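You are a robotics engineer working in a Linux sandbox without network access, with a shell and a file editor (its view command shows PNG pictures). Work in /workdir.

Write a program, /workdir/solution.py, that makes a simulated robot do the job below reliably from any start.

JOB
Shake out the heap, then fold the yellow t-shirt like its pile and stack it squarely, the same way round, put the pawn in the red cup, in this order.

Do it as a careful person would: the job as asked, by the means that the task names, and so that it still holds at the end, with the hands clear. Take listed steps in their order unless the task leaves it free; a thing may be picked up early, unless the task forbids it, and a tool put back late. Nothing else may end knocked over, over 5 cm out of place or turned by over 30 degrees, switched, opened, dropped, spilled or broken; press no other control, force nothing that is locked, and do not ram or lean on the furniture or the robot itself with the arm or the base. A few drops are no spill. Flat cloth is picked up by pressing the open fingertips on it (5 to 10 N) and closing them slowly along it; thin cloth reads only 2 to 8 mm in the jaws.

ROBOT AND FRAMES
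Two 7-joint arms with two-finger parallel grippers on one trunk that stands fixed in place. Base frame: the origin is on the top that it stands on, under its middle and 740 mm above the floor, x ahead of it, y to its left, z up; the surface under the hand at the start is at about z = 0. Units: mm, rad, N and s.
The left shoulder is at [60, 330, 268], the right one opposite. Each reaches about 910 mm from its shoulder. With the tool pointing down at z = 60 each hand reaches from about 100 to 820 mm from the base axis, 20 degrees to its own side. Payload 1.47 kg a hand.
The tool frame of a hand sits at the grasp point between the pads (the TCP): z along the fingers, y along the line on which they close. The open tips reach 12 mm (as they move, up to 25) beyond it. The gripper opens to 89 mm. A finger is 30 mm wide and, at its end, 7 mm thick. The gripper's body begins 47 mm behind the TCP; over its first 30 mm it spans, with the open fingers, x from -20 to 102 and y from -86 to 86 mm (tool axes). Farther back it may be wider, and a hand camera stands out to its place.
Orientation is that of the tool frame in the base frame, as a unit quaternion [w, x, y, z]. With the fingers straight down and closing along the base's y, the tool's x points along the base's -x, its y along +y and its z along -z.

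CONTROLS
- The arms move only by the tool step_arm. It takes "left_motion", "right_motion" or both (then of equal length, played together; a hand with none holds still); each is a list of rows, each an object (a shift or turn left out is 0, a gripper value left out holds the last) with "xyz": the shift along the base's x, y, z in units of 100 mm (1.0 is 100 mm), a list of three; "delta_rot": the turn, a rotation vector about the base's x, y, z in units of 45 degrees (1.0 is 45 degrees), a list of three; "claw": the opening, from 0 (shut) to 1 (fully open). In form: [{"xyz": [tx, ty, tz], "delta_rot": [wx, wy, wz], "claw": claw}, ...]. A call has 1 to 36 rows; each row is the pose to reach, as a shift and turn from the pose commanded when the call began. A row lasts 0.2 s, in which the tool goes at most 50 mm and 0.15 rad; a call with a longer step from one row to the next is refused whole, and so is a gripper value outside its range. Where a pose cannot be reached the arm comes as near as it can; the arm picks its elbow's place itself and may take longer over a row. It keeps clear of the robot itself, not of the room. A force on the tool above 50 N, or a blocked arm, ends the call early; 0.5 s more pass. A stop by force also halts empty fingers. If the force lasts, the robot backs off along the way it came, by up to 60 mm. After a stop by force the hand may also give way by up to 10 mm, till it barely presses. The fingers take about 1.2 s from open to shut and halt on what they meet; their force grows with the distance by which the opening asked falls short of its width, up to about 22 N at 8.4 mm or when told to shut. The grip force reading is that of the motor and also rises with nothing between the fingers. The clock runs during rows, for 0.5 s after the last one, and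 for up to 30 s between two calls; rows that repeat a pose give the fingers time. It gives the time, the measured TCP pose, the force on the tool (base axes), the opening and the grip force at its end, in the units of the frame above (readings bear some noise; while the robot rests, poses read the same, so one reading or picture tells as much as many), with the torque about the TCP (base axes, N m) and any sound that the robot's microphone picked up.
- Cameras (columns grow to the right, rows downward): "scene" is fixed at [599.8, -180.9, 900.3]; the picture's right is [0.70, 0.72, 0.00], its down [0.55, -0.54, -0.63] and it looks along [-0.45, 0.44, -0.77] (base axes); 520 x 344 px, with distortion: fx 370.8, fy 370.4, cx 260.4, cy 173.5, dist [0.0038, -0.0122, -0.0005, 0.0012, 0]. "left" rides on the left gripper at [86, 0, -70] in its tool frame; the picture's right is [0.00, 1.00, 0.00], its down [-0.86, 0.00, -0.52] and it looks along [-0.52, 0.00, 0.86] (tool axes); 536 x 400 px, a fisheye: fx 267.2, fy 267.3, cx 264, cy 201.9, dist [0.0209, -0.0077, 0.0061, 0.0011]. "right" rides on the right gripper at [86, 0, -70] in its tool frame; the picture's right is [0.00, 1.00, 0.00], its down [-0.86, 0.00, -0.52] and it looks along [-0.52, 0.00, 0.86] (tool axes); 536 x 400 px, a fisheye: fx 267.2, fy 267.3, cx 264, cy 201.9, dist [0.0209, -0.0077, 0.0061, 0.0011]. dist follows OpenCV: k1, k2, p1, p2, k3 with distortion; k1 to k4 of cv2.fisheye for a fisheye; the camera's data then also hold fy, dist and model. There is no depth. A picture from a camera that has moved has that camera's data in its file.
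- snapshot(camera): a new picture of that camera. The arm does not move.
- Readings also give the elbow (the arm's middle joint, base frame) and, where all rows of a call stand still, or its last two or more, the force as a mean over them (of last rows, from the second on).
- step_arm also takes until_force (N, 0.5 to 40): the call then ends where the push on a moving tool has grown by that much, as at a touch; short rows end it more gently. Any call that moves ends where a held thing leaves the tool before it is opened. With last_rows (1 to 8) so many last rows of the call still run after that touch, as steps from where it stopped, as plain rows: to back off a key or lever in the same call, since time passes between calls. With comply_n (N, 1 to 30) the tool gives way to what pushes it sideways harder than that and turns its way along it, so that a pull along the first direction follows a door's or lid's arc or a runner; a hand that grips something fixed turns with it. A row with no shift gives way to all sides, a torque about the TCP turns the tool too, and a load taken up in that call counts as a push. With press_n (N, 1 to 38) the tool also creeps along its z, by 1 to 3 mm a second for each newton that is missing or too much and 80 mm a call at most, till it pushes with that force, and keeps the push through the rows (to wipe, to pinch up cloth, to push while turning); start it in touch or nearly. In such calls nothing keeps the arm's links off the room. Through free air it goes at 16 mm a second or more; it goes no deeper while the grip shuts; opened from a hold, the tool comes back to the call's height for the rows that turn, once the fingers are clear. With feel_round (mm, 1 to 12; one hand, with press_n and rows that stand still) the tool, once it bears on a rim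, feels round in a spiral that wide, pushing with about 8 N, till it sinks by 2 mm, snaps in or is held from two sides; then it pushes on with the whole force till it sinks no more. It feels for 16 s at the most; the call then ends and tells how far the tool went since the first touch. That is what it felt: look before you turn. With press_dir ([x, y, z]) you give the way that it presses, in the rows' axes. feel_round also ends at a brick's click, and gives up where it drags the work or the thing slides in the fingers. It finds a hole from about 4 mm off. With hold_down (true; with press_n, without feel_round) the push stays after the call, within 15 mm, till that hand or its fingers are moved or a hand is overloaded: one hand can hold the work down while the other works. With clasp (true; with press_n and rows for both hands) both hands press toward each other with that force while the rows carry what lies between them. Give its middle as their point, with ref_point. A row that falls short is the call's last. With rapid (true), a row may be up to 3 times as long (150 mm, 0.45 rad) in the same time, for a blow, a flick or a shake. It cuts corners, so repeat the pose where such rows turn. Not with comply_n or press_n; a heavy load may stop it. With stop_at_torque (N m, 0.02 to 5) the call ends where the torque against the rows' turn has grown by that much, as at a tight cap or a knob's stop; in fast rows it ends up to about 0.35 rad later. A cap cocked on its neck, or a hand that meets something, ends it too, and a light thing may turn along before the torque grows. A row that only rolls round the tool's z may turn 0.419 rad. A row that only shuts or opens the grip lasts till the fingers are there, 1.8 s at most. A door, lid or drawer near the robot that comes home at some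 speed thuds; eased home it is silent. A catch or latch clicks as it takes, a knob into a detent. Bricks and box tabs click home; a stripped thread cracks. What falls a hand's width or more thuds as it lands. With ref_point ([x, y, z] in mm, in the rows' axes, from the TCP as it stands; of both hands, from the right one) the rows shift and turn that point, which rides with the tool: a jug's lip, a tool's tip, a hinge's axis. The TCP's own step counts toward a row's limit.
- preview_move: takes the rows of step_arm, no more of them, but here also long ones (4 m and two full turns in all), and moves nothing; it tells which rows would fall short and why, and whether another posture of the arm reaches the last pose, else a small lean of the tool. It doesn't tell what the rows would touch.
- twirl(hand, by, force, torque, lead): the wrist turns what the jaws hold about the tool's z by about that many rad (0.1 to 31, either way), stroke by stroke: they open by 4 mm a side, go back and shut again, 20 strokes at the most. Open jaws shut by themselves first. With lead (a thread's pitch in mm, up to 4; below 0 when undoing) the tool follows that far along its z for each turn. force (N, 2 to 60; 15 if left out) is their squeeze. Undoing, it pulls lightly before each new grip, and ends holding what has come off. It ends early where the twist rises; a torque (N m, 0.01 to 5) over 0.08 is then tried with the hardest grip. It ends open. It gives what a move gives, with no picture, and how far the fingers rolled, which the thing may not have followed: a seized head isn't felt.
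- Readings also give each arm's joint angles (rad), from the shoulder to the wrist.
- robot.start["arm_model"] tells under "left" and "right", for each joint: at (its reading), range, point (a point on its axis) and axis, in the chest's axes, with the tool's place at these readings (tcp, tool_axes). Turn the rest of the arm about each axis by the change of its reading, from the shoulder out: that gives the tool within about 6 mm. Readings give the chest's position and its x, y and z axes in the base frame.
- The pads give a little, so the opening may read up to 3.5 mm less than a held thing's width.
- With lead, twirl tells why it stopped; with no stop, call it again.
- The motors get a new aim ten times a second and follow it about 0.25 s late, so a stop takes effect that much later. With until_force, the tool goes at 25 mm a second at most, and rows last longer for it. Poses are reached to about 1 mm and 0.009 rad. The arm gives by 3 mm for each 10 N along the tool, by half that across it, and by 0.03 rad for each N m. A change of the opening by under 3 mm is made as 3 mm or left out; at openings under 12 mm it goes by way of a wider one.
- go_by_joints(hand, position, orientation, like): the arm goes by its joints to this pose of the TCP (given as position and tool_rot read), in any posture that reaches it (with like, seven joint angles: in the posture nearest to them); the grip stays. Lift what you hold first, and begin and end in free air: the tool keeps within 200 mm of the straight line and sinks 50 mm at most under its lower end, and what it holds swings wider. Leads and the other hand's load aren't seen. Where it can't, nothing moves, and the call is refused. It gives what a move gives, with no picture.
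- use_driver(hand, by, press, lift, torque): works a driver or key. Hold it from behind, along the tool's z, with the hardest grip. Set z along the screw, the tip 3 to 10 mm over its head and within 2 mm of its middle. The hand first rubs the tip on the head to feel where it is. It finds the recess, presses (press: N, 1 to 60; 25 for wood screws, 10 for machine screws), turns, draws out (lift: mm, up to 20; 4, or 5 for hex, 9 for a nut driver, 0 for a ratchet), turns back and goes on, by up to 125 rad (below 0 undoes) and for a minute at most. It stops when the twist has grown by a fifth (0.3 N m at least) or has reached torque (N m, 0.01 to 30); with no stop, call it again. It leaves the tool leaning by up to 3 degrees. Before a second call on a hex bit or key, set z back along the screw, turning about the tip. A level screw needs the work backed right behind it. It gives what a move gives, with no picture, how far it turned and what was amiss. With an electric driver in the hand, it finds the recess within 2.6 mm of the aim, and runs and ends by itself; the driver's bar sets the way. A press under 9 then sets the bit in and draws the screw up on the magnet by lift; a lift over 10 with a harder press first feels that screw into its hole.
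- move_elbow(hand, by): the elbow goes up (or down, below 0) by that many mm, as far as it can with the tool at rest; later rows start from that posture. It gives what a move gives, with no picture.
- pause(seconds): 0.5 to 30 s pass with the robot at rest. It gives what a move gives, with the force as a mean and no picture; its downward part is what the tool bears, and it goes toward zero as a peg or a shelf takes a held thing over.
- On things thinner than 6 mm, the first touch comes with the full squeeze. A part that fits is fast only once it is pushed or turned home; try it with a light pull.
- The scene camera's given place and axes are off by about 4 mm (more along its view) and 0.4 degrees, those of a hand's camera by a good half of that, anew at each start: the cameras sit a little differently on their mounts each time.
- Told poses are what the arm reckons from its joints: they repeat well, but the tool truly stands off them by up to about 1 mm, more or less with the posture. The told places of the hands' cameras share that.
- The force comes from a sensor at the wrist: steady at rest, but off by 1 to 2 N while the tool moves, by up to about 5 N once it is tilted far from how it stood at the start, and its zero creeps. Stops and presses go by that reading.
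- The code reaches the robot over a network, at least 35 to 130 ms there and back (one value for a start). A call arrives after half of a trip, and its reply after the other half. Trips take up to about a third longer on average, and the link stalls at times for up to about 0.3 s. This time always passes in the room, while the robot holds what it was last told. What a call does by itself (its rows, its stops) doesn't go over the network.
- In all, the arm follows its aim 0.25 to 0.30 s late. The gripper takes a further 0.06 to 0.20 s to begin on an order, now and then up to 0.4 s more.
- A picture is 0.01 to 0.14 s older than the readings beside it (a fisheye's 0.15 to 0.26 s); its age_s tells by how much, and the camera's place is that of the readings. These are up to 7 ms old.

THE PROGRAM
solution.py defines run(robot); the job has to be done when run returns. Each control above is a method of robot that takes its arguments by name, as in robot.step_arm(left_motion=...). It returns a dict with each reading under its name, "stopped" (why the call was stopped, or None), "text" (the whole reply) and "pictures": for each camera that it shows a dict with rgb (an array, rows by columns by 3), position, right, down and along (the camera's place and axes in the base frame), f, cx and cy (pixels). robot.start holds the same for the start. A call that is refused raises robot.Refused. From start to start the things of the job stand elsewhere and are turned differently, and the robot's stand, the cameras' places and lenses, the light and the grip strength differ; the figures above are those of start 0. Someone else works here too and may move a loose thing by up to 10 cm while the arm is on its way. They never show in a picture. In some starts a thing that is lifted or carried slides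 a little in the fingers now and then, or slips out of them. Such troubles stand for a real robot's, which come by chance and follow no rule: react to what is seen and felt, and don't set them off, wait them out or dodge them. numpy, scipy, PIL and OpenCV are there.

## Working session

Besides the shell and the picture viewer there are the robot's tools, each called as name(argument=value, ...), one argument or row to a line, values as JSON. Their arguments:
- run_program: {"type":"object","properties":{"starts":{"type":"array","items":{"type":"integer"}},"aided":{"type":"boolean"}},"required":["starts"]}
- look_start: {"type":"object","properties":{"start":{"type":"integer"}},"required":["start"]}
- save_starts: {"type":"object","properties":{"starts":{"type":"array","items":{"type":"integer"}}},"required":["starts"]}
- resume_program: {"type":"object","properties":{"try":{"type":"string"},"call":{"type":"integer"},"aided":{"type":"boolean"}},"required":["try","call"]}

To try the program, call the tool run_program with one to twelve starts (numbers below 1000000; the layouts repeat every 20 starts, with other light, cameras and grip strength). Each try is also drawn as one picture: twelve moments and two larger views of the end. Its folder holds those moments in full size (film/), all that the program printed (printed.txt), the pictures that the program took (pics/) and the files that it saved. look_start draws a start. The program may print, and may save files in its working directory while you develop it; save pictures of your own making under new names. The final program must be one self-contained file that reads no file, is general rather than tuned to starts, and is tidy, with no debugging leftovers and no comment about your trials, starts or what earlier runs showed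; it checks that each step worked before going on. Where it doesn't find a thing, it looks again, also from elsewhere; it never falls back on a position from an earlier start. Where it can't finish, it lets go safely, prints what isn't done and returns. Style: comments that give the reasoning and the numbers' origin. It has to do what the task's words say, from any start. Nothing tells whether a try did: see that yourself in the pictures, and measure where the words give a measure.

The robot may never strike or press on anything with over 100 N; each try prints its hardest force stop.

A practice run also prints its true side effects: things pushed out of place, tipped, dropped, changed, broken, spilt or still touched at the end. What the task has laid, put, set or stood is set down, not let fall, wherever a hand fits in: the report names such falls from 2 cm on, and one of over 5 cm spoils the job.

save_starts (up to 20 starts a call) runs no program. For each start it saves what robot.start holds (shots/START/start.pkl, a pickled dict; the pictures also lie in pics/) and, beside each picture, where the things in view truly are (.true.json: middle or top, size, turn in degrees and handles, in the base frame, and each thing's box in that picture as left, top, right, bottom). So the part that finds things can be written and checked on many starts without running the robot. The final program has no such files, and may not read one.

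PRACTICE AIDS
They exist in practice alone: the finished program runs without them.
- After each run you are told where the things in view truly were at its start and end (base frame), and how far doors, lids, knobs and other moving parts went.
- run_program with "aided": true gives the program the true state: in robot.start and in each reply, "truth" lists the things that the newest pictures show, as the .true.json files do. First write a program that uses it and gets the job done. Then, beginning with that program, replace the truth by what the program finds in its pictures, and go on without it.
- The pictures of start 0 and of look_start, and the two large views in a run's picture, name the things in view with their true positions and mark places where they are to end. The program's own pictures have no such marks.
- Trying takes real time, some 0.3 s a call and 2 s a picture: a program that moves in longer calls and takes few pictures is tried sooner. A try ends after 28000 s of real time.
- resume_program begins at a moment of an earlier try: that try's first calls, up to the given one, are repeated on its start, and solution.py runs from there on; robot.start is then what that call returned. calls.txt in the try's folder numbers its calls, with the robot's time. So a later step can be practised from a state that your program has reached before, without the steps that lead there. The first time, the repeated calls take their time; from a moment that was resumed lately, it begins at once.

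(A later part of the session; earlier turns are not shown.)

```bash
cd /workdir; sed -n 1,450p src/c_job.py
```

```text
# ---------------------------------------------------------------- the job

# The left hand waits high up, so that the right one can work under it.
PARK = {'left': pose((570, 335), 470, 0, (30, 0)), 'right': pose((430, -400), 300, 0)}
READY = {'left': pose((400, 325), 200, 0), 'right': pose((330, 130), 200, 60)}     # on the way to the pawn
CLEAR = 120.0       # height at which the hands travel: over the cup, and over the pile with the shirt on it
HELD = 1.5          # two layers of cloth read 2 mm in the jaws, one layer or none less than this
GRIP_U = 64.0       # two hands hold the folded shirt this far from its middle, just within its edges
PAWN_OPENING = 64.0     # wide enough for the pawn lying lengthwise between the jaws
APART = 14.0        # hands that close together lean apart by this much, which leaves 15 mm between them


def hand_for(xy):
    """The hand whose camera serves a place."""
    return 'left' if xy[1] > 180 else 'right'


class Job:
    def __init__(self, robot):
        self.arms = Arms(robot)
        self.pile = self.pile_size = None
        self.pile_top = 40.0    # until it is measured, a guess that only steers the camera
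        self.lane = None        # y of the free stretch of table on which the shirt is worked
        self.on_pile = False    # whether the shirt may have been left on the pile
        self.picks = 0          # how often it was picked up by one point; each time takes another

    # ------------------------------------------------------------ looking

    def park(self, hand):
        if norm(self.arms.now(hand)[:3] - PARK[hand][:3]) > 40:
            self.arms.swing(hand, PARK[hand])

    def make_room(self, hand):
        """Lift both hands off the work and park the other one."""
        self.arms.rise(CLEAR)
        self.park(HANDS[hand == 'left'])

    def look(self, xy, height, plane=4.0):
        hand = hand_for(xy)
        self.make_room(hand)
        self.arms.swing(hand, self.arms.vantage(hand, xy, height))
        return View(self.arms.picture(hand), plane)

    def cloth_in(self, view):
        """The loose shirt: the largest patch of its yellow apart from the pile."""
        corners = box_corners(self.pile, self.pile_size / 2 + 16)    # the pile's shirts lie a little askew
        pile = hull_region(np.vstack([corners, view.cast(corners, self.pile_top)]))
        cloth = morph(view.yellow | view.teal, cv2.MORPH_CLOSE, 8) & ~pile & (GRID[..., 0] < self.arms.wall - 4)
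        found = [patch for patch in blobs(morph(cloth, cv2.MORPH_OPEN, 6), 5000) if view.is_cloth(patch)]
        return ndimage.binary_fill_holes(found[0]) if found else None

    def find_shirt(self, xy=None, height=480, plane=4.0):
        """A view that shows the whole shirt from above, and the shirt in it."""
        x = self.arms.wall - 240
        spots = [(x, self.lane), (x, self.lane - 250), (x, self.lane + 250), (250, self.lane)]
        spots = spots if xy is None else [xy] + spots
        for _ in range(len(spots) + 2):
            spot = spots.pop(0)
            view = self.look(spot, height, plane)
            shirt = self.cloth_in(view)
            if shirt is not None:
                aside = norm(GRID[shirt].mean(0) - spot)
                if aside < 25 or aside < 100 and view.shows_all(shirt):
                    return view, shirt
                spots.insert(0, GRID[shirt].mean(0))
            if not spots:
                break
            height = 480
        raise Setback('the shirt is nowhere to be seen')

    def survey(self):
        """Find the wall, the pile and the stretch of table that has room for the flat shirt."""
        arms = self.arms
        left = arms.now('left')
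        if self.lane is not None:
            self.make_room('right')
        elif left[1] > 340:     # it may begin close to a wall, so it is drawn in before it turns
            drawn_in = placed(left, (max(left[0], 330), left[1] - 80))
            arms.play({'left': [(p, None) for p in np.linspace(left, drawn_in, 8)[1:]]})
        arms.swing('right', arms.vantage('right', (500, -220), 520))
        wide = View(arms.picture('right'))
        arms.wall = far_wall(wide)
        known = self.pile or folded_in(View(wide.picture, self.pile_top))[1]
        self.find_pile(None if known is None else known.origin)
        taken = morph(wide.seen & ~wide.pale & ~morph(wide.yellow, cv2.MORPH_DILATE, 30), cv2.MORPH_OPEN, 20)
        rooms = [outside_by(taken & (GRID[..., 0] < arms.wall - 30)),
                 outside_by(hull_region(box_corners(self.pile, self.pile_size / 2 + 8)))]
        outline = np.vstack([along_edges(BODY), along_edges(SLEEVES)])
        flat = np.vstack([outline * [part, 1] for part in (1, 0.5, 0)])    # points all over the flat shirt

        def crowding(y):
            # A finger at the shirt's edge needs 30 mm, and other people's things get 55 if there is
            # room. Of equally free lanes, the one in which both arms work at ease.
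            others, pile = (sample(room, Frame((arms.wall - LENGTH - 30, y), 0).at(*flat.T)).min() for room in rooms)
            return max(0.0, 30 - min(others, pile)) + 0.3 * max(0.0, 55 - others) + 0.05 * abs(y + 150)

        self.lane = float(min(range(-330, 101, 5), key=crowding))
        log('wall', arms.wall, 'lane', self.lane, crowding(self.lane))  #DBG

    def true_up_camera(self):
        """Measure how the camera sits on its mount, which shifts what it sees by up to 8 mm.

        Turned about plumb it must see the shirt at the same place; the error alone turns with it.
        """
        arms = self.arms
        view, shirt = self.find_shirt()
        hand = min(HANDS, key=lambda hand: norm(arms.now(hand)[:3] - view.eye))
        poses = {angle: orbited(arms.now(hand), view.eye[:2], angle) for angle in (150, -150, 120, -120, 90, -90)}
        angle = min(poses, key=lambda angle: arms.strain(hand, poses[angle]))
        if arms.strain(hand, poses[angle]) > 0:
            return
        arms.swing(hand, poses[angle])
        turned = View(arms.picture(hand))
        again = self.cloth_in(turned)
        if again is not None and view.shows_all(shirt) and turned.shows_all(again):
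            error = complex(*(GRID[shirt].mean(0) - GRID[again].mean(0))) / (1 - complex(*unit(angle)))
            log('mount', hand, angle, error.real, error.imag, area(shirt), area(again))  #DBG
            if abs(error) < 14:     # or else the shirt was moved meanwhile
                tilt = np.array([-error.imag, error.real, 0]) / view.eye[2]
                arms.mount[hand] = arms.mount.get(hand, 0) + np.array([view.picture[axis] @ tilt for axis in AXES])

    def find_pile(self, xy):
        """Measure the pile from straight above, and the first time also its height."""
        arms = self.arms
        spots = [(330, 120), (330, 300), (220, 0), (450, -50), (300, -300)]
        spots = spots if xy is None else [xy] + spots
        for _ in range(len(spots) + 1):
            spot = spots.pop(0)
            above = self.look(spot, 380, self.pile_top)
            cloth, kite = folded_in(above)
            # Once the pile is known, a kite far from its place is that of the loose shirt.
            if kite is not None and (self.pile is None or norm(kite.origin - self.pile.origin) < 140):
                if norm(kite.origin - spot) < 50:
                    break
                spots.insert(0, kite.origin)
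            spots = spots or [spot]
        else:
            self.on_pile = self.pile is not None    # the loose shirt may hide it
            raise Setback('the pile of yellow t-shirts is nowhere to be seen')
        if self.pile is None:
            # A second picture with the hand merely shifted: the error in the camera's mount cancels.
            hand = hand_for(spot)
            arms.go({hand: shifted(arms.now(hand), (0, -110))})
            aside = View(arms.picture(hand), self.pile_top)
            again = folded_in(aside)[1]
            if again is None:
                raise Setback('the pile of yellow t-shirts cannot be measured')
            self.pile_top = float(np.clip(height_from([(aside, again.origin), (above, kite.origin)]), 15, 120))
            cloth, better = folded_in(View(above.picture, self.pile_top))
            kite = better or kite
        self.pile, self.pile_size = fit_folded(cloth, kite)
        arms.free_y = max(arms.free_y, box_corners(self.pile, self.pile_size / 2)[:, 1].max())
        log('pile', self.pile.origin, self.pile.angle, self.pile_size, self.pile_top, 'kite', kite.origin, kite.angle, *[(np.round(t['centre']).astype(int).tolist(), t['yaw'] + 90) for t in self.arms.truth or [] if t['name'].startswith('folded y')][:1])  #DBG

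    # ------------------------------------------------------------ gripping cloth

    def pinch(self, grips, opening=30.0, press=7.0, floor=4.0, curl=0.0):
        """Pinch up the cloth's edge with each of {hand: (pose, inward)}; tell whether all hold.

        The inner finger presses on the cloth at the pose and stays there, while the outer one
        sweeps the edge up against it. `curl` tips the hand further inward as it shuts, which keeps
        the outer finger on the table when the inner one rests on many layers.
        """
        arms = self.arms
        starts = {}
        for hand, (p, inward) in grips.items():
            tilt, sideways = np.sin(np.radians([abs(p[4:] @ inward), norm(p[4:] - inward * (p[4:] @ inward))]))
            starts[hand] = placed(p, p[:2] - inward * opening / 2,
                                  floor + 0.8 * FINGER * sideways + (opening / 2 + 7) * tilt)
            arms.swing(hand, placed(starts[hand], z=floor + CLEAR))
        arms.go({hand: [shifted(p, up=10), p] for hand, p in starts.items()}, step=[35, 10], opening=opening)
        if any(norm(arms.now(hand)[:2] - p[:2]) > 10 for hand, p in starts.items()):
            raise Setback('the cloth is out of reach')
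        thick = curl or floor > 10
        if thick:
            arms.go({hand: arms.now(hand) for hand in grips}, hold=2, press_n=press)
        paths = {}
        for hand, (p, inward) in grips.items():
            sink = opening / 2 * np.sin(np.radians(p[4:] @ inward))
            stroke = np.r_[inward * opening / 2, -sink, 0, curl * inward]
            # The press goes no deeper while the jaws shut, so the first rows give it time.
            gaps = [opening] * (0 if thick else 2) + [*np.linspace(opening, 13, int(opening / 9)), 0, 0]
            paths[hand] = [(arms.now(hand) + stroke * (1 - gap / opening), gap) for gap in gaps]
        arms.play(paths, press_n=press)
        if any(arms.gap(hand) > 10 for hand in grips):    # a row that fell short ended the call
            arms.go({hand: arms.now(hand) for hand in grips}, opening=0, hold=1)
        return all(arms.gap(hand) > HELD for hand in grips)

    def pinch_edge(self, grips_at, floor=4.0):
        """Pinch with the grips that a function gives for a depth; if any is empty, go deeper and harder."""
        for depth, press, curl in ((22, 7, 0), (32, 9, 10)):
            grips = grips_at(depth)
            if self.pinch(grips, depth + 8, press, floor, curl):
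                return depth
            self.release({hand: -inward for hand, (_, inward) in grips.items()}, sweep=8)
            self.arms.rise(CLEAR, list(grips))
        raise Setback('the cloth could not be pinched')

    def pinch_tip(self, hand, tip, inward):
        """Pinch a tip of the cloth, a little aslant if the wall or the arm's reach asks for it."""
        options = []
        for turn in (0, 20, -20, 40, -40):
            cost, p = self.arms.stance(hand, [tip + 15 * inward], heading(inward) + turn)
            options.append((cost + abs(turn), p, unit(heading(inward) + turn)))
        _, p, way = cheapest(options)
        self.pinch_edge(lambda depth: {hand: (placed(p, tip + depth * inward), way)})

    def release(self, ways, sweep=20.0, up=3.0):
        """Open {hand: way} and stroke the pinched edge flat along that way, then back off upward."""
        goals = {}
        for hand, way in ways.items():
            p = self.arms.now(hand)
            # A hand tilted along its jaws lifts as it opens, so that the lower finger does not dig in.
            lift = 15 * np.sin(np.radians(abs(p[4:] @ way)))
            goals[hand] = [shifted(p, up=lift), shifted(p, sweep * way, up + 2 * lift),
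                           shifted(p, 0.6 * sweep * way, 60 + 2 * lift)]
        self.arms.go(goals, step=[10, 12, 40], opening=30)

    def check_held(self, hands):
        if any(self.arms.gap(hand) < 0.8 for hand in hands):
            raise Setback('the shirt slipped out of the fingers')

    def shake(self, hands):
        """Three brisk bobs of 70 mm down from where the hands stand, which loosen the folds."""
        high = {hand: self.arms.now(hand) for hand in hands}
        self.arms.play({hand: [(shifted(p, up=-70), None), (p, None)] * 3 + [(p, None)] * 2
                        for hand, p in high.items()}, rapid=True)
        self.check_held(hands)

    def put_down(self):
        """After a setback: set whatever is held down on the free table, and lift the hands off."""
        arms = self.arms
        holding = [hand for hand in HANDS if arms.opening[hand] == 0 and arms.gap(hand) > 0.5]
        with suppress(Setback):     # whatever happens here, the hands still have to open
            arms.rise(CLEAR, [hand for hand in HANDS if hand not in holding])
            if holding and (self.on_pile or max(arms.now(hand)[2] for hand in holding) > 60):
                if len(holding) == 1:
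                    self.park(HANDS[holding[0] == 'left'])
                way = np.array([arms.wall - 200, self.lane]) - np.mean([arms.now(hand)[:2] for hand in holding], 0)
                high = {hand: placed(arms.now(hand), z=max(230, arms.now(hand)[2])) for hand in holding}
                route = [{hand: shifted(p, part * way) for hand, p in high.items()} for part in (0, 0.3, 0.6, 1)]
                route.append({hand: placed(p, z=50) for hand, p in route[-1].items()})
                arms.go(in_turn(*map(arms.eased, route)), step=35)
                arms.go({hand: placed(arms.now(hand), z=12) for hand in holding}, step=10, until_force=4)
                self.on_pile = False
        with suppress(Setback):
            arms.go({hand: arms.now(hand) for hand in HANDS}, opening=40, hold=2)
            arms.rise(CLEAR)

    def persist(self, step, times, seconds):
        """Try a step until it works; returns None, or what went wrong the last time."""
        end = self.arms.reading['time_s'] + seconds
        for _ in range(times):
            try:
                return step()
            except Setback as setback:
                log('SETBACK', setback)  #DBG
                trouble = str(setback)
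                self.put_down()
                if self.arms.reading['time_s'] > V['limit'] and step == self.do_shirt: break  #DBG
            if self.arms.reading['time_s'] > end:
                break
        return trouble

    # ------------------------------------------------------------ shaking out and spreading

    def both(self, x, z, half, yaws):
        """The hands to either side of the lane, leaning in toward the cloth between them."""
        return self.arms.eased({hand: pose((x, self.lane + SIDE[hand] * half), z, yaws[hand], (0, -15 * SIDE[hand]))
                                for hand in HANDS}, unit(0))

    def hang_taut(self, z, half, most, step, yaws):
        """Lift the shirt by both hands, pull it taut and shake it; returns half the hands' distance."""
        arms = self.arms
        x = arms.wall - 250
        arms.go(in_turn({hand: shifted(arms.now(hand), up=80) for hand in HANDS}, self.both(x, z, half, yaws)), hold=2)
        self.check_held(HANDS)
        slack = arms.force('right')[1] - arms.force('left')[1]
        # Step by step, because the force reads true only at rest; 2 N in the cloth is taut.
        while half < most:
            half += step
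            arms.go(self.both(x, z, half, yaws), hold=1)
            self.check_held(HANDS)
            if arms.force('right')[1] - arms.force('left')[1] - slack > 4:
                half -= 0.8 * step
                arms.go(self.both(x, z, half, yaws))
                break
        log('half', half)  #DBG
        self.shake(HANDS)
        return half

    def pick_up(self, shirt):
        """Take the shirt by one point with the right hand; tell whether that was a tip.

        A cuff serves best, then any tip. Every third time it is the top layer in the middle, which
        parts two layers that would be pinched together at their edges.
        """
        cuffs = [(edge.at(25, 0), edge.v) for edge, _, flaws in straight_edges(shirt, CUFF, 25)[:1] if flaws < 10]
        tips = cuffs + tips_of(shirt)[:2] * 2
        turn, self.picks = self.picks % 3, self.picks + 1
        log('pick', turn, *[t[0] for t in tips[:3]])  #DBG
        if turn < 2:
            self.pinch_tip('right', *tips[turn])
        else:
            self.pinch_top(middle_of(shirt), 8)
        return turn < 2

    def pinch_top(self, xy, floor):
        self.make_room('right')
        closing = self.arms.azimuth('right', xy) + 90      # which leaves the hand free to lean outward
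        p = self.arms.stance('right', [xy], closing)[1]
        if not self.pinch({'right': (p, unit(closing))}, opening=45, floor=floor):
            raise Setback('the cloth could not be pinched')

    def take_off_pile(self):
        """Take a shirt that was badly laid by its middle, be that on the pile or beside it."""
        beside = self.cloth_in(self.look((self.pile.origin + [self.arms.wall - 200, self.lane]) / 2, 480))
        self.on_pile = False    # if the pinch comes up empty, it is not there
        if beside is not None and area(beside) > 18000:     # half of the folded shirt
            self.pinch_top(middle_of(beside), 12)
        else:
            self.pinch_top(self.pile.origin, self.pile_top + 22)

    def draw_out(self):
        """Shake the shirt from the right hand and lay it across the lane, still holding it.

        What hangs lowest from any point is a corner or a sleeve. Returns that end and its distance.
        """
        arms = self.arms
        x, yaw = arms.wall - 155, np.clip(arms.now('right')[3], -90, 110)
        hang = arms.eased({'right': pose((x - 50, self.lane + 50), 520, yaw)})
        arms.go(in_turn(arms.eased({'right': shifted(arms.now('right'), up=150)}), hang))
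        self.shake(['right'])
        # The longest way across the shirt is 430 mm: at that height the lowest end meets the table.
        arms.go(in_turn(arms.eased({'right': pose((x, self.lane + 175), 430, yaw)}),
                        arms.eased({'right': pose((x, self.lane - 240), 15, yaw)})), step=[45, 40])
        self.check_held(['right'])
        arms.swing('left', arms.vantage('left', (x - 30, self.lane + 120), 380))
        rope = self.cloth_in(View(arms.picture('left')))
        if rope is None:
            raise Setback('the shirt is not where it was laid')
        grip = arms.now('right')[:2]
        end, inward = farthest(rope, lambda points: np.linalg.norm(points - grip, axis=1))
        log('rope', end, inward * 100, norm(end - grip))  #DBG
        return end, inward, norm(end - grip)

    def lay_by_ends(self, by_tip):
        """From one grip of the right hand to two tips that lie far apart, and a lay by these."""
        end, inward, length = self.draw_out()
        if length < 335 or not by_tip:      # the grip is not at a true tip, but this end is one
            self.release({'right': unit(-90)})
            self.make_room('right')
            self.pinch_tip('right', end, inward)
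            end, inward, length = self.draw_out()
        self.pinch_tip('left', end, inward)
        return self.lay_by_tips(length / 2 - 20)

    def lay_by_tips(self, half):
        """Hang the shirt by the two held tips and lay it down away from the robot."""
        arms = self.arms
        yaws = {'left': np.clip(arms.now('left')[3], -170, 70), 'right': np.clip(arms.now('right')[3], -110, 110)}
        half = self.hang_taut(410, half, 230, 9, yaws)
        # About 280 mm hang below the hands; coming down at 45 degrees lays them without slack.
        arms.go(in_turn(self.both(arms.wall - 400, 280, half, yaws), self.both(arms.wall - 110, 20, half, yaws)),
                step=[45, 40])
        self.check_held(HANDS)
        ends = [arms.now(hand)[:2] for hand in HANDS]
        self.release({hand: unit(90 * SIDE[hand]) for hand in HANDS})
        return ends

    def lay_by_sleeves(self, shirt, ends):
        """After a lay by a sleeve and the opposite hem corner, lay the shirt by both sleeves.

        The other sleeve then lies farthest from the line between the two, and nearer to the corner.
        """
        apex = farthest(shirt, lambda points: -points[:, 0])
        side = 1 if norm(ends[0] - apex[0]) > norm(ends[1] - apex[0]) else -1
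        sleeve = farthest(shirt, lambda points: side * points[:, 1] + 0.3 * points[:, 0])
        tips = dict(zip(HANDS, (sleeve, apex)[::side]))
        log('sleeves', tips['left'][0], tips['right'][0])  #DBG
        self.park('right')
        for hand in HANDS:
            self.pinch_tip(hand, *tips[hand])
        return self.lay_by_tips(max(150, norm(sleeve[0] - apex[0]) / 2 - 20))

    def hem_grips(self, hem, span):
        """Half the distance of the grips at a hem, the yaws for a hem across the lane, and the grips for a depth."""
        arms = self.arms
        across = Frame(hem.origin, hem.angle if abs(hem.angle) < 115 else wrap(hem.angle + 180))
        half = min(span / 2 - 12, HALF_WIDTH - 16)
        # Both cameras stand out to the right, unless the right wrist cannot turn that far.
        facing = across.angle - 90 - arms.azimuth('right', across.at(-half, 0)) < -145
        yaws = {'left': -90, 'right': 90 if facing else -90}
        leans = {'left': -15 * facing * across.u, 'right': np.zeros(2)}

        def grips_at(depth):
            return {hand: (arms.eased({hand: pose(across.at(SIDE[hand] * half, 0) + depth * hem.v, 0,
                                                  across.angle + yaws[hand], leans[hand])}, across.u)[hand], hem.v)
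                    for hand in HANDS}

        return half, yaws, grips_at

    def hems_in(self, shirt, room):
        """Edges that look like the hem and that both hands reach, without ends that lie against other things."""
        hems = []
        for hem, span, flaws in straight_edges(shirt, 2 * HALF_WIDTH - 10, 26):
            u = np.linspace(-span / 2, span / 2, 60)
            free = u[sample(room, hem.at(u, 5)) > FINGER + 5]    # the grips lie another 12 mm farther in
            if flaws < 16 and len(free) > 45:
                hem, span = Frame(hem.at((free[0] + free[-1]) / 2, 0), hem.angle), free[-1] - free[0]
                if all(self.arms.strain(hand, p) < 15 for hand, (p, _) in self.hem_grips(hem, span)[2](22).items()):
                    hems.append((hem, span))
        return hems

    def take_hem(self, hem, span):
        half, yaws, grips_at = self.hem_grips(hem, span)
        self.park('right')
        self.pinch_edge(grips_at)
        return half, yaws

    def lay_by_hem(self, hem, span):
        """Hang the shirt by its hem corners and lay it toward the robot, with the collar at the wall."""
        arms = self.arms
        half, yaws = self.take_hem(hem, span)
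        half = self.hang_taut(400, half - 3, HALF_WIDTH - 17, 4, yaws)
        arms.go(self.both(arms.wall - 45, LENGTH + 5, half, yaws), hold=2)
        arms.go(self.both(arms.wall - 10 - LENGTH, 12, half, yaws), step=40)
        self.check_held(HANDS)
        self.release({hand: unit(180) for hand in HANDS})

    def lay_aside(self, hem, span):
        """Give the hem a quarter turn and lay it down, so that the hands can swap corners.

        The left hand leaves its corner near the robot, where the right one takes it next.
        """
        arms = self.arms
        half, yaws = self.take_hem(hem, span)

        def station(y, z, angle):
            frame = Frame((arms.wall - 250, self.lane + y), angle)
            # The wrists lean apart, or the left one would meet the right forearm.
            return arms.eased({hand: pose(frame.at(SIDE[hand] * half, 0), z, angle + yaws[hand],
                                          -SIDE[hand] * (6 * frame.u + 10 * unit(90))) for hand in HANDS})

        # Straight down at first, which heaps up the rest; then the last 150 mm are laid flat.
        arms.go(in_turn({hand: shifted(arms.now(hand), up=80) for hand in HANDS}, station(0, 350, 0), station(0, 350, 40),
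                        station(-15, 330, 80), station(-15, 160, 80), station(130, 12, 80)), step=40)
        self.check_held(HANDS)
```

```bash
cd /workdir; sed -n 450,894p src/c_job.py
```

```text
        self.check_held(HANDS)
        self.release({hand: unit(80) for hand in HANDS})

    def spread(self):
        """Shake the shirt out and leave it flat, face down, with the collar away from the robot.

        Returns its frame, its outline and the room beside it.
        """
        ends, laid_by = None, []
        if self.on_pile:
            self.take_off_pile()
            ends, laid_by = self.lay_by_ends(False), ['tips']
            self.find_pile(self.pile.origin)
        for _ in range(12):
            view, shirt = self.find_shirt()
            body, misses = fit_outline(shirt, FLAT_OUTLINE)
            room = room_beside(view, shirt, self.arms.wall)
            hems = self.hems_in(shirt, room)
            face_up = area((view.teal | view.red) & shirt) > 150
            log('spread', laid_by[-3:], 'whole', body.origin, body.angle, misses.mean(), misses.max(), 'hem', *[(e[0].origin.round().tolist(), round(e[0].angle), round(e[1]), round(float(e[2]), 1)) for e in straight_edges(shirt, 276, 26)[:1]], 'area', area(shirt), 'print', area((view.teal | view.red) & shirt))  #DBG
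            if laid_by[-1:] == ['hem'] and not face_up and misses.mean() < 4.8 and misses.max() < 26:
                return body, shirt, room
            if laid_by[-1:] == ['hem'] and face_up and misses.mean() < 9 and hems:
                self.lay_aside(*hems[0])
                laid_by.append('aside')
            elif hems and laid_by and laid_by[-2:] != ['hem'] * 2:
                self.lay_by_hem(*hems[0])
                laid_by.append('hem')
            elif laid_by[-1:] == ['tips'] and laid_by[-3:] != ['tips'] * 3 and area(shirt) > 0.55 * FLAT_AREA:
                ends = self.lay_by_sleeves(shirt, ends)
                laid_by.append('tips')
            else:
                ends, laid_by = self.lay_by_ends(self.pick_up(shirt)), ['tips']
            if self.arms.reading['time_s'] > V['slimit']: raise Setback('time')  #DBG
        raise Setback('the shirt does not come to lie flat')

    # ------------------------------------------------------------ folding

    def fold_in(self, body, shirt, side, v, line, height=14.0, drift=0.0):
        """Turn one side's edge, taken at v, over the line u = `line`; let go at that height and at v + `drift`."""
        arms = self.arms
        inward = -side * body.u
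        edge = side * extent(body, shirt, v=v, band=12)[side > 0]
        log('fold_in', side, v, 'edge', edge)  #DBG
        if edge < line + 22:
            return
        p = arms.stance('right', [body.at(side * edge, v), body.at(0, v)], heading(inward))[1]
        depth = self.pinch_edge(lambda depth: {'right': (placed(p, body.at(side * (edge - depth), v)), inward)})
        start = arms.now('right')
        first, last = side * body.local(start)[0], 2 * line - (edge - depth)
        radius = (first - last) / 2
        # Over an arc a little flatter than a half circle, so that the rest is never dragged.
        arc = [placed(start, body.at(side * (last + radius * (1 + np.cos(turn))), v + drift * turn / np.pi),
                      6 + 0.9 * radius * np.sin(turn) + (height - 6) * turn / np.pi)
               for turn in np.radians([35, 70, 105, 140, 180])]
        arms.go({'right': arc}, step=22)
        self.release({'right': inward}, sweep=15 if v > ARMPIT else 30, up=8 if v > ARMPIT else 3)

    def tighten(self, body, side, v, edge, excess):
        """Draw a flap further in where its fold bulges: a pinch from above takes only the flap."""
        arms = self.arms
        inward = -side * body.u
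        p = arms.stance('right', [body.at(side * (edge - 32), v)], heading(inward))[1]
        log('tighten', side, v, edge, excess)  #DBG
        # The pinch itself takes the fold in by 10 mm; beyond that, it follows the flap at half the pace.
        if self.pinch({'right': (p, inward)}, opening=24, press=4, floor=8) and excess > 12:
            arms.go({'right': shifted(arms.now('right'), 2 * (excess - 10) * inward, 8)}, step=10)
        self.release({'right': inward}, sweep=4)

    def fold_sides(self, body, shirt, room):
        """Fold both sides onto the back, to the pile's width; returns the strip."""
        half = self.pile_size[0] / 2 + 6    # the pile's rounded edges make it look narrower than it is
        middle = body.at(0, LENGTH / 2)
        # The lower part goes first, which keeps the hem's corners clean. It is taken as near to the
        # hem as the outer finger, 15 mm beyond the edge, finds room.
        for side in (1, -1):
            free = [v for v in (55, 70, 85) if sample(room, body.at(side * HALF_WIDTH, v + FINGER * np.arange(-1, 2))).min() > 22]
            self.fold_in(body, shirt, side, min(free, default=100), half - 3)
        shirt = self.find_shirt(middle, 430, 8)[1]
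        # A sleeve is taken at its thickest, and the second one comes to lie on the first. Drawn 35 mm
        # toward the collar, it pulls at the armpit as much as at the shoulder, so the fold runs straight.
        for side, height in ((1, 18), (-1, 30)):
            self.fold_in(body, shirt, side, 275, half - 2, height, drift=35)
        # Between the two grips the folds bulge by about 10 mm; pulling at so little only pleats the back.
        allowed = 14
        for _ in range(4):
            shirt = self.find_shirt(middle, 430, 8)[1]
            widest = {side: max((side * extent(body, shirt, v=v, band=12)[side > 0], v) for v in range(30, 331, 20))
                      for side in (1, -1)}
            log('strip', box_around(shirt, body.angle)[1], 'half', half, *[np.array([side * extent(body, shirt, v=v, band=12)[side > 0] for v in range(30, 331, 20)]) for side in (1, -1)], 'neck', body.local([t for t in self.arms.truth if t['name'] == 'yellow t-shirt'][0]['neck']) if self.arms.truth else '')  #DBG
            if max(widest.values())[0] < half + allowed:
                return shirt
            for side, (edge, v) in widest.items():
                if edge > half + 30:
                    self.fold_in(body, shirt, side, v, half - 7, height=24)
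                elif edge >= half + allowed:
                    self.tighten(body, side, v, edge, edge - half)
        raise Setback('the sides do not stay folded')

    def pair(self, frame, v, z, tilt=0.0, half=GRIP_U, apart=APART):
        """Both hands on a folded shirt, with the jaws along it and both cameras to the right."""
        return {hand: pose(frame.at(SIDE[hand] * half, v), z, frame.angle - 90,
                           tilt * frame.v - SIDE[hand] * apart * frame.u) for hand in HANDS}

    def eased_pair(self, frame, v, z, tilt, half):
        """The same, as near to that tilt as walls and reach allow; each hand may also lean out further."""
        options = []
        for trial in range(-84, 37, 4):
            leans = [(1.5 * more, self.pair(frame, v, z, trial, half, APART + more)) for more in (0, 8, 16)]
            best = {hand: cheapest([(cost + 3 * self.arms.strain(hand, poses[hand]), poses[hand]) for cost, poses in leans])
                    for hand in HANDS}
            options.append((abs(trial - tilt) + sum(cost for cost, _ in best.values()),
                            {hand: p for hand, (_, p) in best.items()}))
        return cheapest(options)[1]

    def fold_up(self, body, shirt):
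        """Carry the hem up to the shoulders; returns roughly where the folded shirt then lies."""
        arms = self.arms
        # The line from the middle of the hem to that of the shoulders, so that the one comes onto the other.
        low, high = (body.at(np.mean(extent(body, shirt, v=v, band=25)), v) for v in (45, 300))
        strip = Frame(low, heading(high - low))
        collar = extent(strip, shirt, u=0, band=GRIP_U)[1]
        hem = {hand: extent(strip, shirt, u=SIDE[hand] * GRIP_U)[0] for hand in HANDS}
        depth = self.pinch_edge(lambda depth: {hand: (self.pair(strip, hem[hand] + depth, 0)[hand], strip.v)
                                               for hand in HANDS[::-1]}, floor=8)
        # The hem is to end 30 mm short of the collar's tips: it gains 20 mm when the shirt is turned
        # over, and must still lie under the jaws. What the jaws hold falls forward as they open.
        goal = collar - 30 - depth
        starts = {hand: arms.now(hand) for hand in HANDS}
        radius = {hand: (goal - strip.local(p)[1]) / 2 for hand, p in starts.items()}
        # The fingers come to point ahead, which keeps the hands off the wall.
        arc = [arms.eased({hand: p + np.r_[strip.v * radius[hand] * (1 - np.cos(turn)),
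                                           0.85 * radius[hand] * np.sin(turn) + 14 * turn / np.pi,
                                           0, 24 * strip.v * turn / np.pi]
                           for hand, p in starts.items()}, strip.v)
               for turn in np.radians([30, 60, 90, 120, 150, 180])]
        arms.go(in_turn(*arc), step=35)
        self.check_held(HANDS)
        self.release({hand: strip.v for hand in HANDS}, sweep=30, up=-8)
        return Frame(strip.at(0, collar - LENGTH / 4), strip.angle)

    def measure_folded(self, guess):
        """The frame and outline of the folded shirt on the table, which must be of the pile's size."""
        shirt = self.find_shirt(guess.origin, 370, 12)[1]
        frame, size = box_around(shirt, guess.angle)
        log('packet', frame.origin, frame.angle, size, area(shirt) / size.prod())  #DBG
        # It gathers by about 10 mm across when it is carried.
        if (np.abs(size - self.pile_size - [15, 10]) > [25, 18]).any() or area(shirt) < 0.78 * size.prod():
            raise Setback('the fold is not neat')
        return frame, shirt

    # ------------------------------------------------------------ stacking

    def spin(self, folded, goal):
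        """Turn the folded shirt on the table from one frame to another, both with v toward the fold.

        Two spread fingertips at 10 N take all layers along; much less slips, much more crumples.
        """
        arms = self.arms
        p = pose(folded.at(0, 10), 14, folded.angle - 90)
        arms.swing('right', placed(p, z=CLEAR))
        arms.go({'right': [placed(p, z=40), p]}, step=[40, 15], opening=70)
        arms.go({'right': arms.now('right')}, hold=3, press_n=10)
        start = arms.now('right')
        # The cloth lags by about 5 degrees. The fingers open as they turn, which keeps it smooth.
        way = np.r_[goal.at(0, 10) - start[:2], 0, goal.angle - folded.angle - 5, 0, 0]
        parts = np.linspace(0, 1, 6 + int(abs(way[3]) / 7))[1:]
        arms.play({'right': [(start + way * part, 70 + (WIDE - 70) * part) for part in parts]}, press_n=10)

    def scoop(self, folded, shirt, depth):
        """Take all layers at both shoulders, one hand after the other, and lift them a little.

        Returns the v at which the hands then hold, or None if a layer stayed behind and all was laid back.
        """
        arms = self.arms
        edges = {hand: extent(folded, shirt, u=SIDE[hand] * GRIP_U, band=12)[0] for hand in HANDS}
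        # Both take it equally far from the fold, or it would hang and lie askew.
        line = np.mean(list(edges.values())) + depth
        for hand in HANDS[::-1]:
            p = pose(folded.at(SIDE[hand] * GRIP_U, line), 0, folded.angle - 90, 15 * folded.v)
            self.pinch({hand: (p, folded.v)}, opening=line - edges[hand] + 12, press=8, curl=16)
            p = shifted(arms.now(hand), up=6)
            p[4:] = 15 * folded.v - SIDE[hand] * (22 if hand == 'right' else 5) * folded.u    # room for the other
            arms.go({hand: p})
        v = np.mean([folded.local(arms.now(hand))[1] for hand in HANDS])
        if all(arms.gap(hand) > HELD for hand in HANDS):
            arms.go(self.eased_pair(folded, v + 25, 70, 10, GRIP_U + 2), step=25)
            # What the jaws hold shows up to 20 mm behind them; a layer left on the table, 36 mm or more.
            jaws = Frame(np.mean([arms.now(hand)[:2] for hand in HANDS], 0), folded.angle)
            behind = trailing(View(arms.picture('right'), 3), jaws)
            log('left behind', behind)  #DBG
            if behind < 28:
                return v
        arms.go(self.pair(folded, v - 12, 18), step=20)
        self.release({hand: -folded.v for hand in HANDS})
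        return None

    def lay_on_pile(self, folded, v, hanging):
        """Hang the folded shirt by its collar end and lay it on the pile, which turns it face up.

        The jaws hold it at v, with a length of `hanging` below them.
        """
        arms, pile = self.arms, self.pile
        half = GRIP_U + 4.5     # a little taut
        carry = self.pile_top + hanging + 50
        arms.go(in_turn(self.eased_pair(folded, v + 60, 190, 0, half), self.eased_pair(folded, v + 40, carry, 0, half)),
                step=30)
        self.check_held(HANDS)
        start, edge = folded.at(0, v + 40), Frame(pile.at(0, -self.pile_size[1] / 2), pile.angle)
        route = [Frame(start + part * (edge.origin - start), folded.angle + part * (pile.angle - folded.angle))
                 for part in (0.2, 0.4, 0.6, 0.8, 1)]
        self.on_pile = True
        # The fingers come to point back along the cloth where they can; then the cloth swings out.
        arms.go(in_turn(*(self.eased_pair(frame, 0, carry, -8 * (index + 1), half) for index, frame in enumerate(route))),
                step=[35, 35, 35, 30, 20], hold=3)
        self.check_held(HANDS)
        # The fold meets the pile at its near edge, and the hands sweep forward and down round it.
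        stations = [self.eased_pair(edge, ahead * hanging, self.pile_top + up * hanging, -40, half)
                    for ahead, up in ((0.03, 1.05), (0.51, 0.8), (0.84, 0.48), (0.96, 0.23))]
        # The last pose must leave room for the stroke with which the hands let go.
        stations.append({hand: placed(p, p[:2] - 30 * pile.v, self.pile_top + 17)
                         for hand, p in self.eased_pair(edge, hanging + 32, self.pile_top + 70, -40, half).items()})
        arms.go(in_turn(*stations), step=[15, 20, 25, 15, 10])
        self.check_held(HANDS)
        self.release({hand: pile.v for hand in HANDS}, sweep=30)

    def stack(self, folded):
        """Turn the collar end toward the robot, where both hands reach it, and carry it to the pile."""
        arms = self.arms
        to = np.array([arms.wall - 170, np.clip(-160, self.lane - 80, self.lane + 80)])
        # Slanted, or the right wrist would be stretched straight as it scoops.
        goal = Frame(to, arms.azimuth('right', to - [60, GRIP_U]) + 32)
        self.spin(Frame(folded.origin, folded.angle + 180), goal)
        self.find_pile(self.pile.origin)
        for depth in (43, 51, 47):
            folded, shirt = self.measure_folded(goal)
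            if folded.angle > goal.angle + 9:   # the left hand would meet the right forearm
                self.spin(folded, goal)
                folded, shirt = self.measure_folded(goal)
            v = self.scoop(folded, shirt, depth)
            if v is not None:
                log('held', v, 64)  #DBG
                return self.lay_on_pile(folded, v, extent(folded, shirt, u=0, band=GRIP_U)[1] - v)
        raise Setback('the folded shirt could not be picked up whole')

    def check_stack(self):
        """The print must show squarely over the pile's, and no cloth reach far beyond the pile's edges."""
        pile = self.pile
        view = self.look(pile.origin, 400, self.pile_top + 20)
        cloth = morph(ndimage.binary_fill_holes(view.yellow), cv2.MORPH_OPEN, 4)
        stack = next((patch for patch in blobs(cloth, 5000) if patch[near(pile.origin, 30)].any()), None)
        kite = next((kite for kite in view.kites() if norm(kite.origin - pile.origin) < 60), None)
        if stack is None or kite is None:
            raise Setback('the shirt does not lie face up on the pile')
        local = pile.local(GRID[stack])
        hand = hand_for(pile.origin); self.arms.go({hand: shifted(self.arms.now(hand), (0, -110))}); aside = View(self.arms.picture(hand), view.z); k2 = [k for k in aside.kites() if norm(k.origin - pile.origin) < 70]  #DBG
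        if k2: log('kite height', height_from([(aside, k2[0].origin), (view, kite.origin)]), self.pile_top)  #DBG
        log('placed', local.min(0), local.max(0), pile.local(kite.origin), wrap(kite.angle - pile.angle), 'size', self.pile_size)  #DBG
        # The job allows 25 mm; the pile looks 6 mm smaller on each side, and as much is kept in hand.
        if (np.abs(local).max(0) > self.pile_size / 2 + 25).any() or (np.ptp(local, axis=0) > self.pile_size + [32, 25]).any():
            raise Setback('the shirt sticks out over the pile')
        if (np.abs(pile.local(kite.origin) - (0, -3)) > (17, 20)).any() or abs(wrap(kite.angle - pile.angle)) > 9:
            raise Setback('the shirt lies askew on the pile')

    def do_shirt(self):
        if not self.on_pile:
            self.survey()
            if not self.arms.mount:
                self.true_up_camera()
        body, shirt, room = self.spread()
        shirt = self.fold_sides(body, shirt, room)
        self.stack(self.measure_folded(self.fold_up(body, shirt))[0])
        self.check_stack()
        self.on_pile = False

    # ------------------------------------------------------------ the pawn

    def find_pawn_and_cup(self):
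        """The pawn as pawns_in gives it (None if it is in the cup) and the cup's middle."""
        pawn = cup = None
        spots = [(330, 300), (450, 330), (300, 50), (520, 100), (350, -250), (350, -500)]
        while spots:
            spot = spots.pop(0)
            view = self.look(spot, 450, PAWN_HEIGHT / 2)
            pawn = pawn or next(iter(pawns_in(view)), None)
            for middle in cups_in(View(view.picture, CUP_HEIGHT)):
                if norm(middle - view.eye[:2]) < 130 and holds_pawn(View(view.picture, PAWN_HEIGHT), middle):
                    return None, middle
                if cup is None:
                    # The pawn may be in it, or near it.
                    self.arms.free_y = max(self.arms.free_y, middle[1] + 55)
                    spots[:0] = [middle - (50, 30), middle - (170, 30)]
                    cup = middle
            if cup is not None and pawn is not None:
                return pawn, cup
        raise Setback('the red cup is nowhere to be seen' if cup is None else 'the pawn is nowhere to be seen')

    def plan_carry(self, pawn, lie, cup):
        """Ways to do it, the easiest first: a hand, and its poses at the pawn and in the cup.

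        Both have the same lean about the closing line, so that the pawn stands in the cup as it did before.
        """
        arms = self.arms
        arms.free_y = max(arms.free_y, pawn[1] + 60, cup[1] + 55)
        # What the hand must keep off, as (middle, radius, bottom, top): the arms' columns and shoulders, and the pile.
        posts = [(arms.shoulder[hand][:2], *size) for hand in HANDS for size in ((75, 0, 999), (115, 150, 999))]
        if self.pile is not None:
            posts += [(xy, 55, 0, self.pile_top + 50) for xy in box_corners(self.pile, self.pile_size / 2 - 40)]
        points = np.vstack([HULL, [[x, y, z] for x in (-FINGER, FINGER) for y, z in ((-39, 0), (39, 0), (-80, -70), (80, -70))]])
        low = 13 if lie is None else 4

        def ranked(hand, lean, xy, posts, lie=None):
            options = []
            for yaw in np.arange(-180, 240, 15) + (lie or 0) % 15:
                p = pose(xy, low + FINGER * np.sin(np.radians(abs(lean))), yaw, lean * unit(yaw))
                at = p[:3] + rotation(p).apply(points)
                gaps = [np.max([np.linalg.norm(at[:, :2] - middle, axis=1) - radius, bottom - at[:, 2], at[:, 2] - top], 0).min()
                        for middle, radius, bottom, top in posts]
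                way = [peering(p, CUP_HEIGHT), placed(p, z=CLEAR)] if xy is cup else [backed(p, 100)]
                strain = 2 * max(arms.strain(hand, q) for q in [p] + way)
                # A fallen pawn is best taken crosswise, but any other way will do.
                turn = 0.03 * abs(yaw - arms.azimuth(hand, xy)) + (0 if lie is None else 0.4 * abs(wrap(yaw - lie, 90)))
                options.append((np.maximum(0, 15 - np.array(gaps)).sum() + strain + turn, p))
            return sorted(options, key=lambda option: option[0])

        plans = []
        for hand in HANDS:
            for lean in range(-30, 31, 6):
                put = ranked(hand, lean, cup, posts)[0]
                takes = ranked(hand, lean, pawn, posts + [(cup, 46, 0, CUP_HEIGHT)], lie)
                plans += [(cost + put[0] + abs(lean), hand, take, put[1]) for cost, take in takes[:14:2]]
        for plan in sorted(plans, key=lambda plan: plan[0])[:3]: log('plan', *plan)  #DBG
        # Plans that differ little are grouped by hand, since changing hands takes time.
        least = cheapest(plans)
        plans.sort(key=lambda plan: ((plan[0] - least[0]) // 30, plan[1] != least[1], plan[0]))
        return [plan[1:] for plan in plans]

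    @staticmethod
    def way_in(hand, take):
        """From the open table down along the fingers, to 50 mm short of the pawn."""
        return [np.r_[READY[hand][:3], (READY[hand][3:] + take[3:]) / 2], backed(take, 100), backed(take, 50)]

    def take_pawn(self, pawn, lie, cup):
        """Grip the pawn and lift it; returns the hand, and its poses at the pawn and in the cup."""
        arms, last = self.arms, None
        for hand, take, put in self.plan_carry(pawn, lie, cup)[:80]:
            if hand != last:
                self.make_room(hand)
                arms.swing(hand, READY[hand])
            last = hand
            # The pawn may stand close to the robot's own parts, so the way is tried out first, with
            # a reserve, and the hand leaves by the same way.
            way = self.way_in(hand, take)
            if not arms.reaches(hand, way + [take, backed(take, -12)]):
                continue
            arms.go({hand: way}, step=[45, 45, 25], opening=PAWN_OPENING)
            arms.go({hand: take}, step=5, until_force=5)    # gently, for it may have been moved under a finger
            touched, arrived = arms.reading['stopped'], norm(arms.now(hand)[:3] - take[:3]) < 8
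            if arrived:
                arms.go({hand: take}, opening=0, hold=1)
            held = arrived and 12 < arms.gap(hand) < PAWN_HEIGHT + 8
            if not held:
                arms.go({hand: arms.now(hand)}, opening=PAWN_OPENING, hold=2)
            arms.go({hand: way[::-1]}, step=[15, 30, 45])
            if held:
                return hand, take, put
            if touched or arrived:
                raise Setback('the pawn is not where it was seen')
        raise Setback('the pawn is out of reach')

    def put_back(self, hand, take):
        """Stand the pawn where it was taken."""
        arms, way = self.arms, self.way_in(hand, take)
        arms.go({hand: way}, step=[45, 45, 25])
        arms.go({hand: backed(take, -4)}, step=5, until_force=5)
        arms.go({hand: arms.now(hand)}, opening=PAWN_OPENING, hold=2)
        arms.go({hand: way[::-1]}, step=[15, 30, 45])

    def peer_at_cup(self, hand, p):
        """Bring the camera close to the cup, which may have been moved; returns the picture and its middle."""
        for _ in range(3):
            self.arms.go({hand: peering(p, CUP_HEIGHT)})
            picture = self.arms.picture(hand)
            found = [xy for xy in cups_in(View(picture, CUP_HEIGHT)) if norm(xy - p[:2]) < 150]
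            log('peer', p[:2], *found, [(t['name'], t['centre'][:2]) for t in self.arms.truth or [] if t['name'] in ('pawn', 'red cup')])  #DBG
            if not found:
                break
            if norm(found[0] - p[:2]) < 25:
                return picture, found[0]
            p = placed(p, found[0])
        raise Setback('the cup is not where it was seen')

    def set_pawn(self, hand, p):
        """Lower the pawn until it touches and let go; tell whether that was about as low as p."""
        arms = self.arms
        arms.go({hand: [placed(p, z=max(110, arms.now(hand)[2] - 30)), placed(p, z=CUP_HEIGHT + 35)]}, step=[30, 15])
        arms.go({hand: shifted(p, up=-4)}, step=5, until_force=5)
        log('down', arms.now(hand)[2] - p[2])  #DBG
        # The cup's floor is 4 mm thick and the pawn may have slid; the rim would stop it 45 mm higher.
        down = arms.now(hand)[2] < p[2] + 28
        if down:
            arms.go({hand: arms.now(hand)}, opening=max(arms.gap(hand), PAWN_WIDTH) + 10, hold=2)
        arms.go({hand: placed(arms.now(hand), z=110)}, step=20)
        return down

    def do_pawn(self):
        arms = self.arms
        pawn, cup = self.find_pawn_and_cup()
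        log('things', pawn, cup)  #DBG
        if pawn is None:
            return
        hand, take, put = self.take_pawn(*pawn, cup)
        try:
            for _ in range(3):
                put = placed(put, self.peer_at_cup(hand, put)[1])
                if arms.gap(hand) < 8:
                    raise Setback('the pawn slipped out of the fingers')
                # Leaning fingers need more of the cup's width on one side.
                if self.set_pawn(hand, shifted(put, 0.3 * put[4:])):
                    break
            else:
                raise Setback('the pawn does not go into the cup')
        except Setback:
            if arms.opening[hand] == 0 and arms.gap(hand) > 8:
                self.put_back(hand, take)
            raise
        arms.rise(CLEAR, [hand])
        picture, cup = self.peer_at_cup(hand, put)
        if not holds_pawn(View(picture, PAWN_HEIGHT), cup):
            raise Setback('the pawn is not in the cup')


def run(robot):
    V.update(VARIANTS.get(start_no(robot), {})); log('START', start_no(robot), V)  #DBG
    if robot.start['time_s'] > 0: robot.start.setdefault('arm_model', {h: {'point': [[60, 330 * SIDE[h], 0]]} for h in HANDS}); robot.start.setdefault('chest position', [0, 0, 268]); job = Job(robot); job.arms.wall = 678; job.arms.free_y = 455; job.lane = -200; job.pile = Frame((274, 69), 15); job.pile_size = np.array([166, 189]); print(job.persist(job.do_pawn, 3, 300)); return  #DBG
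    job = Job(robot)
    # One go at the shirt takes about 270 s, one at the pawn about 35 s.
    for step, seconds, what in ((job.do_shirt, 2200, 'the yellow t-shirt is not neatly stacked on its pile'),
                                (job.do_pawn, 300, 'the pawn is not in the red cup')):
        if step == job.do_pawn and not V['pawn']: break  #DBG
        trouble = job.persist(step, 10, seconds)
        if trouble:
            print(f'Not done: {what} ({trouble}).')
    with suppress(Setback):
        job.arms.rise(200)
```

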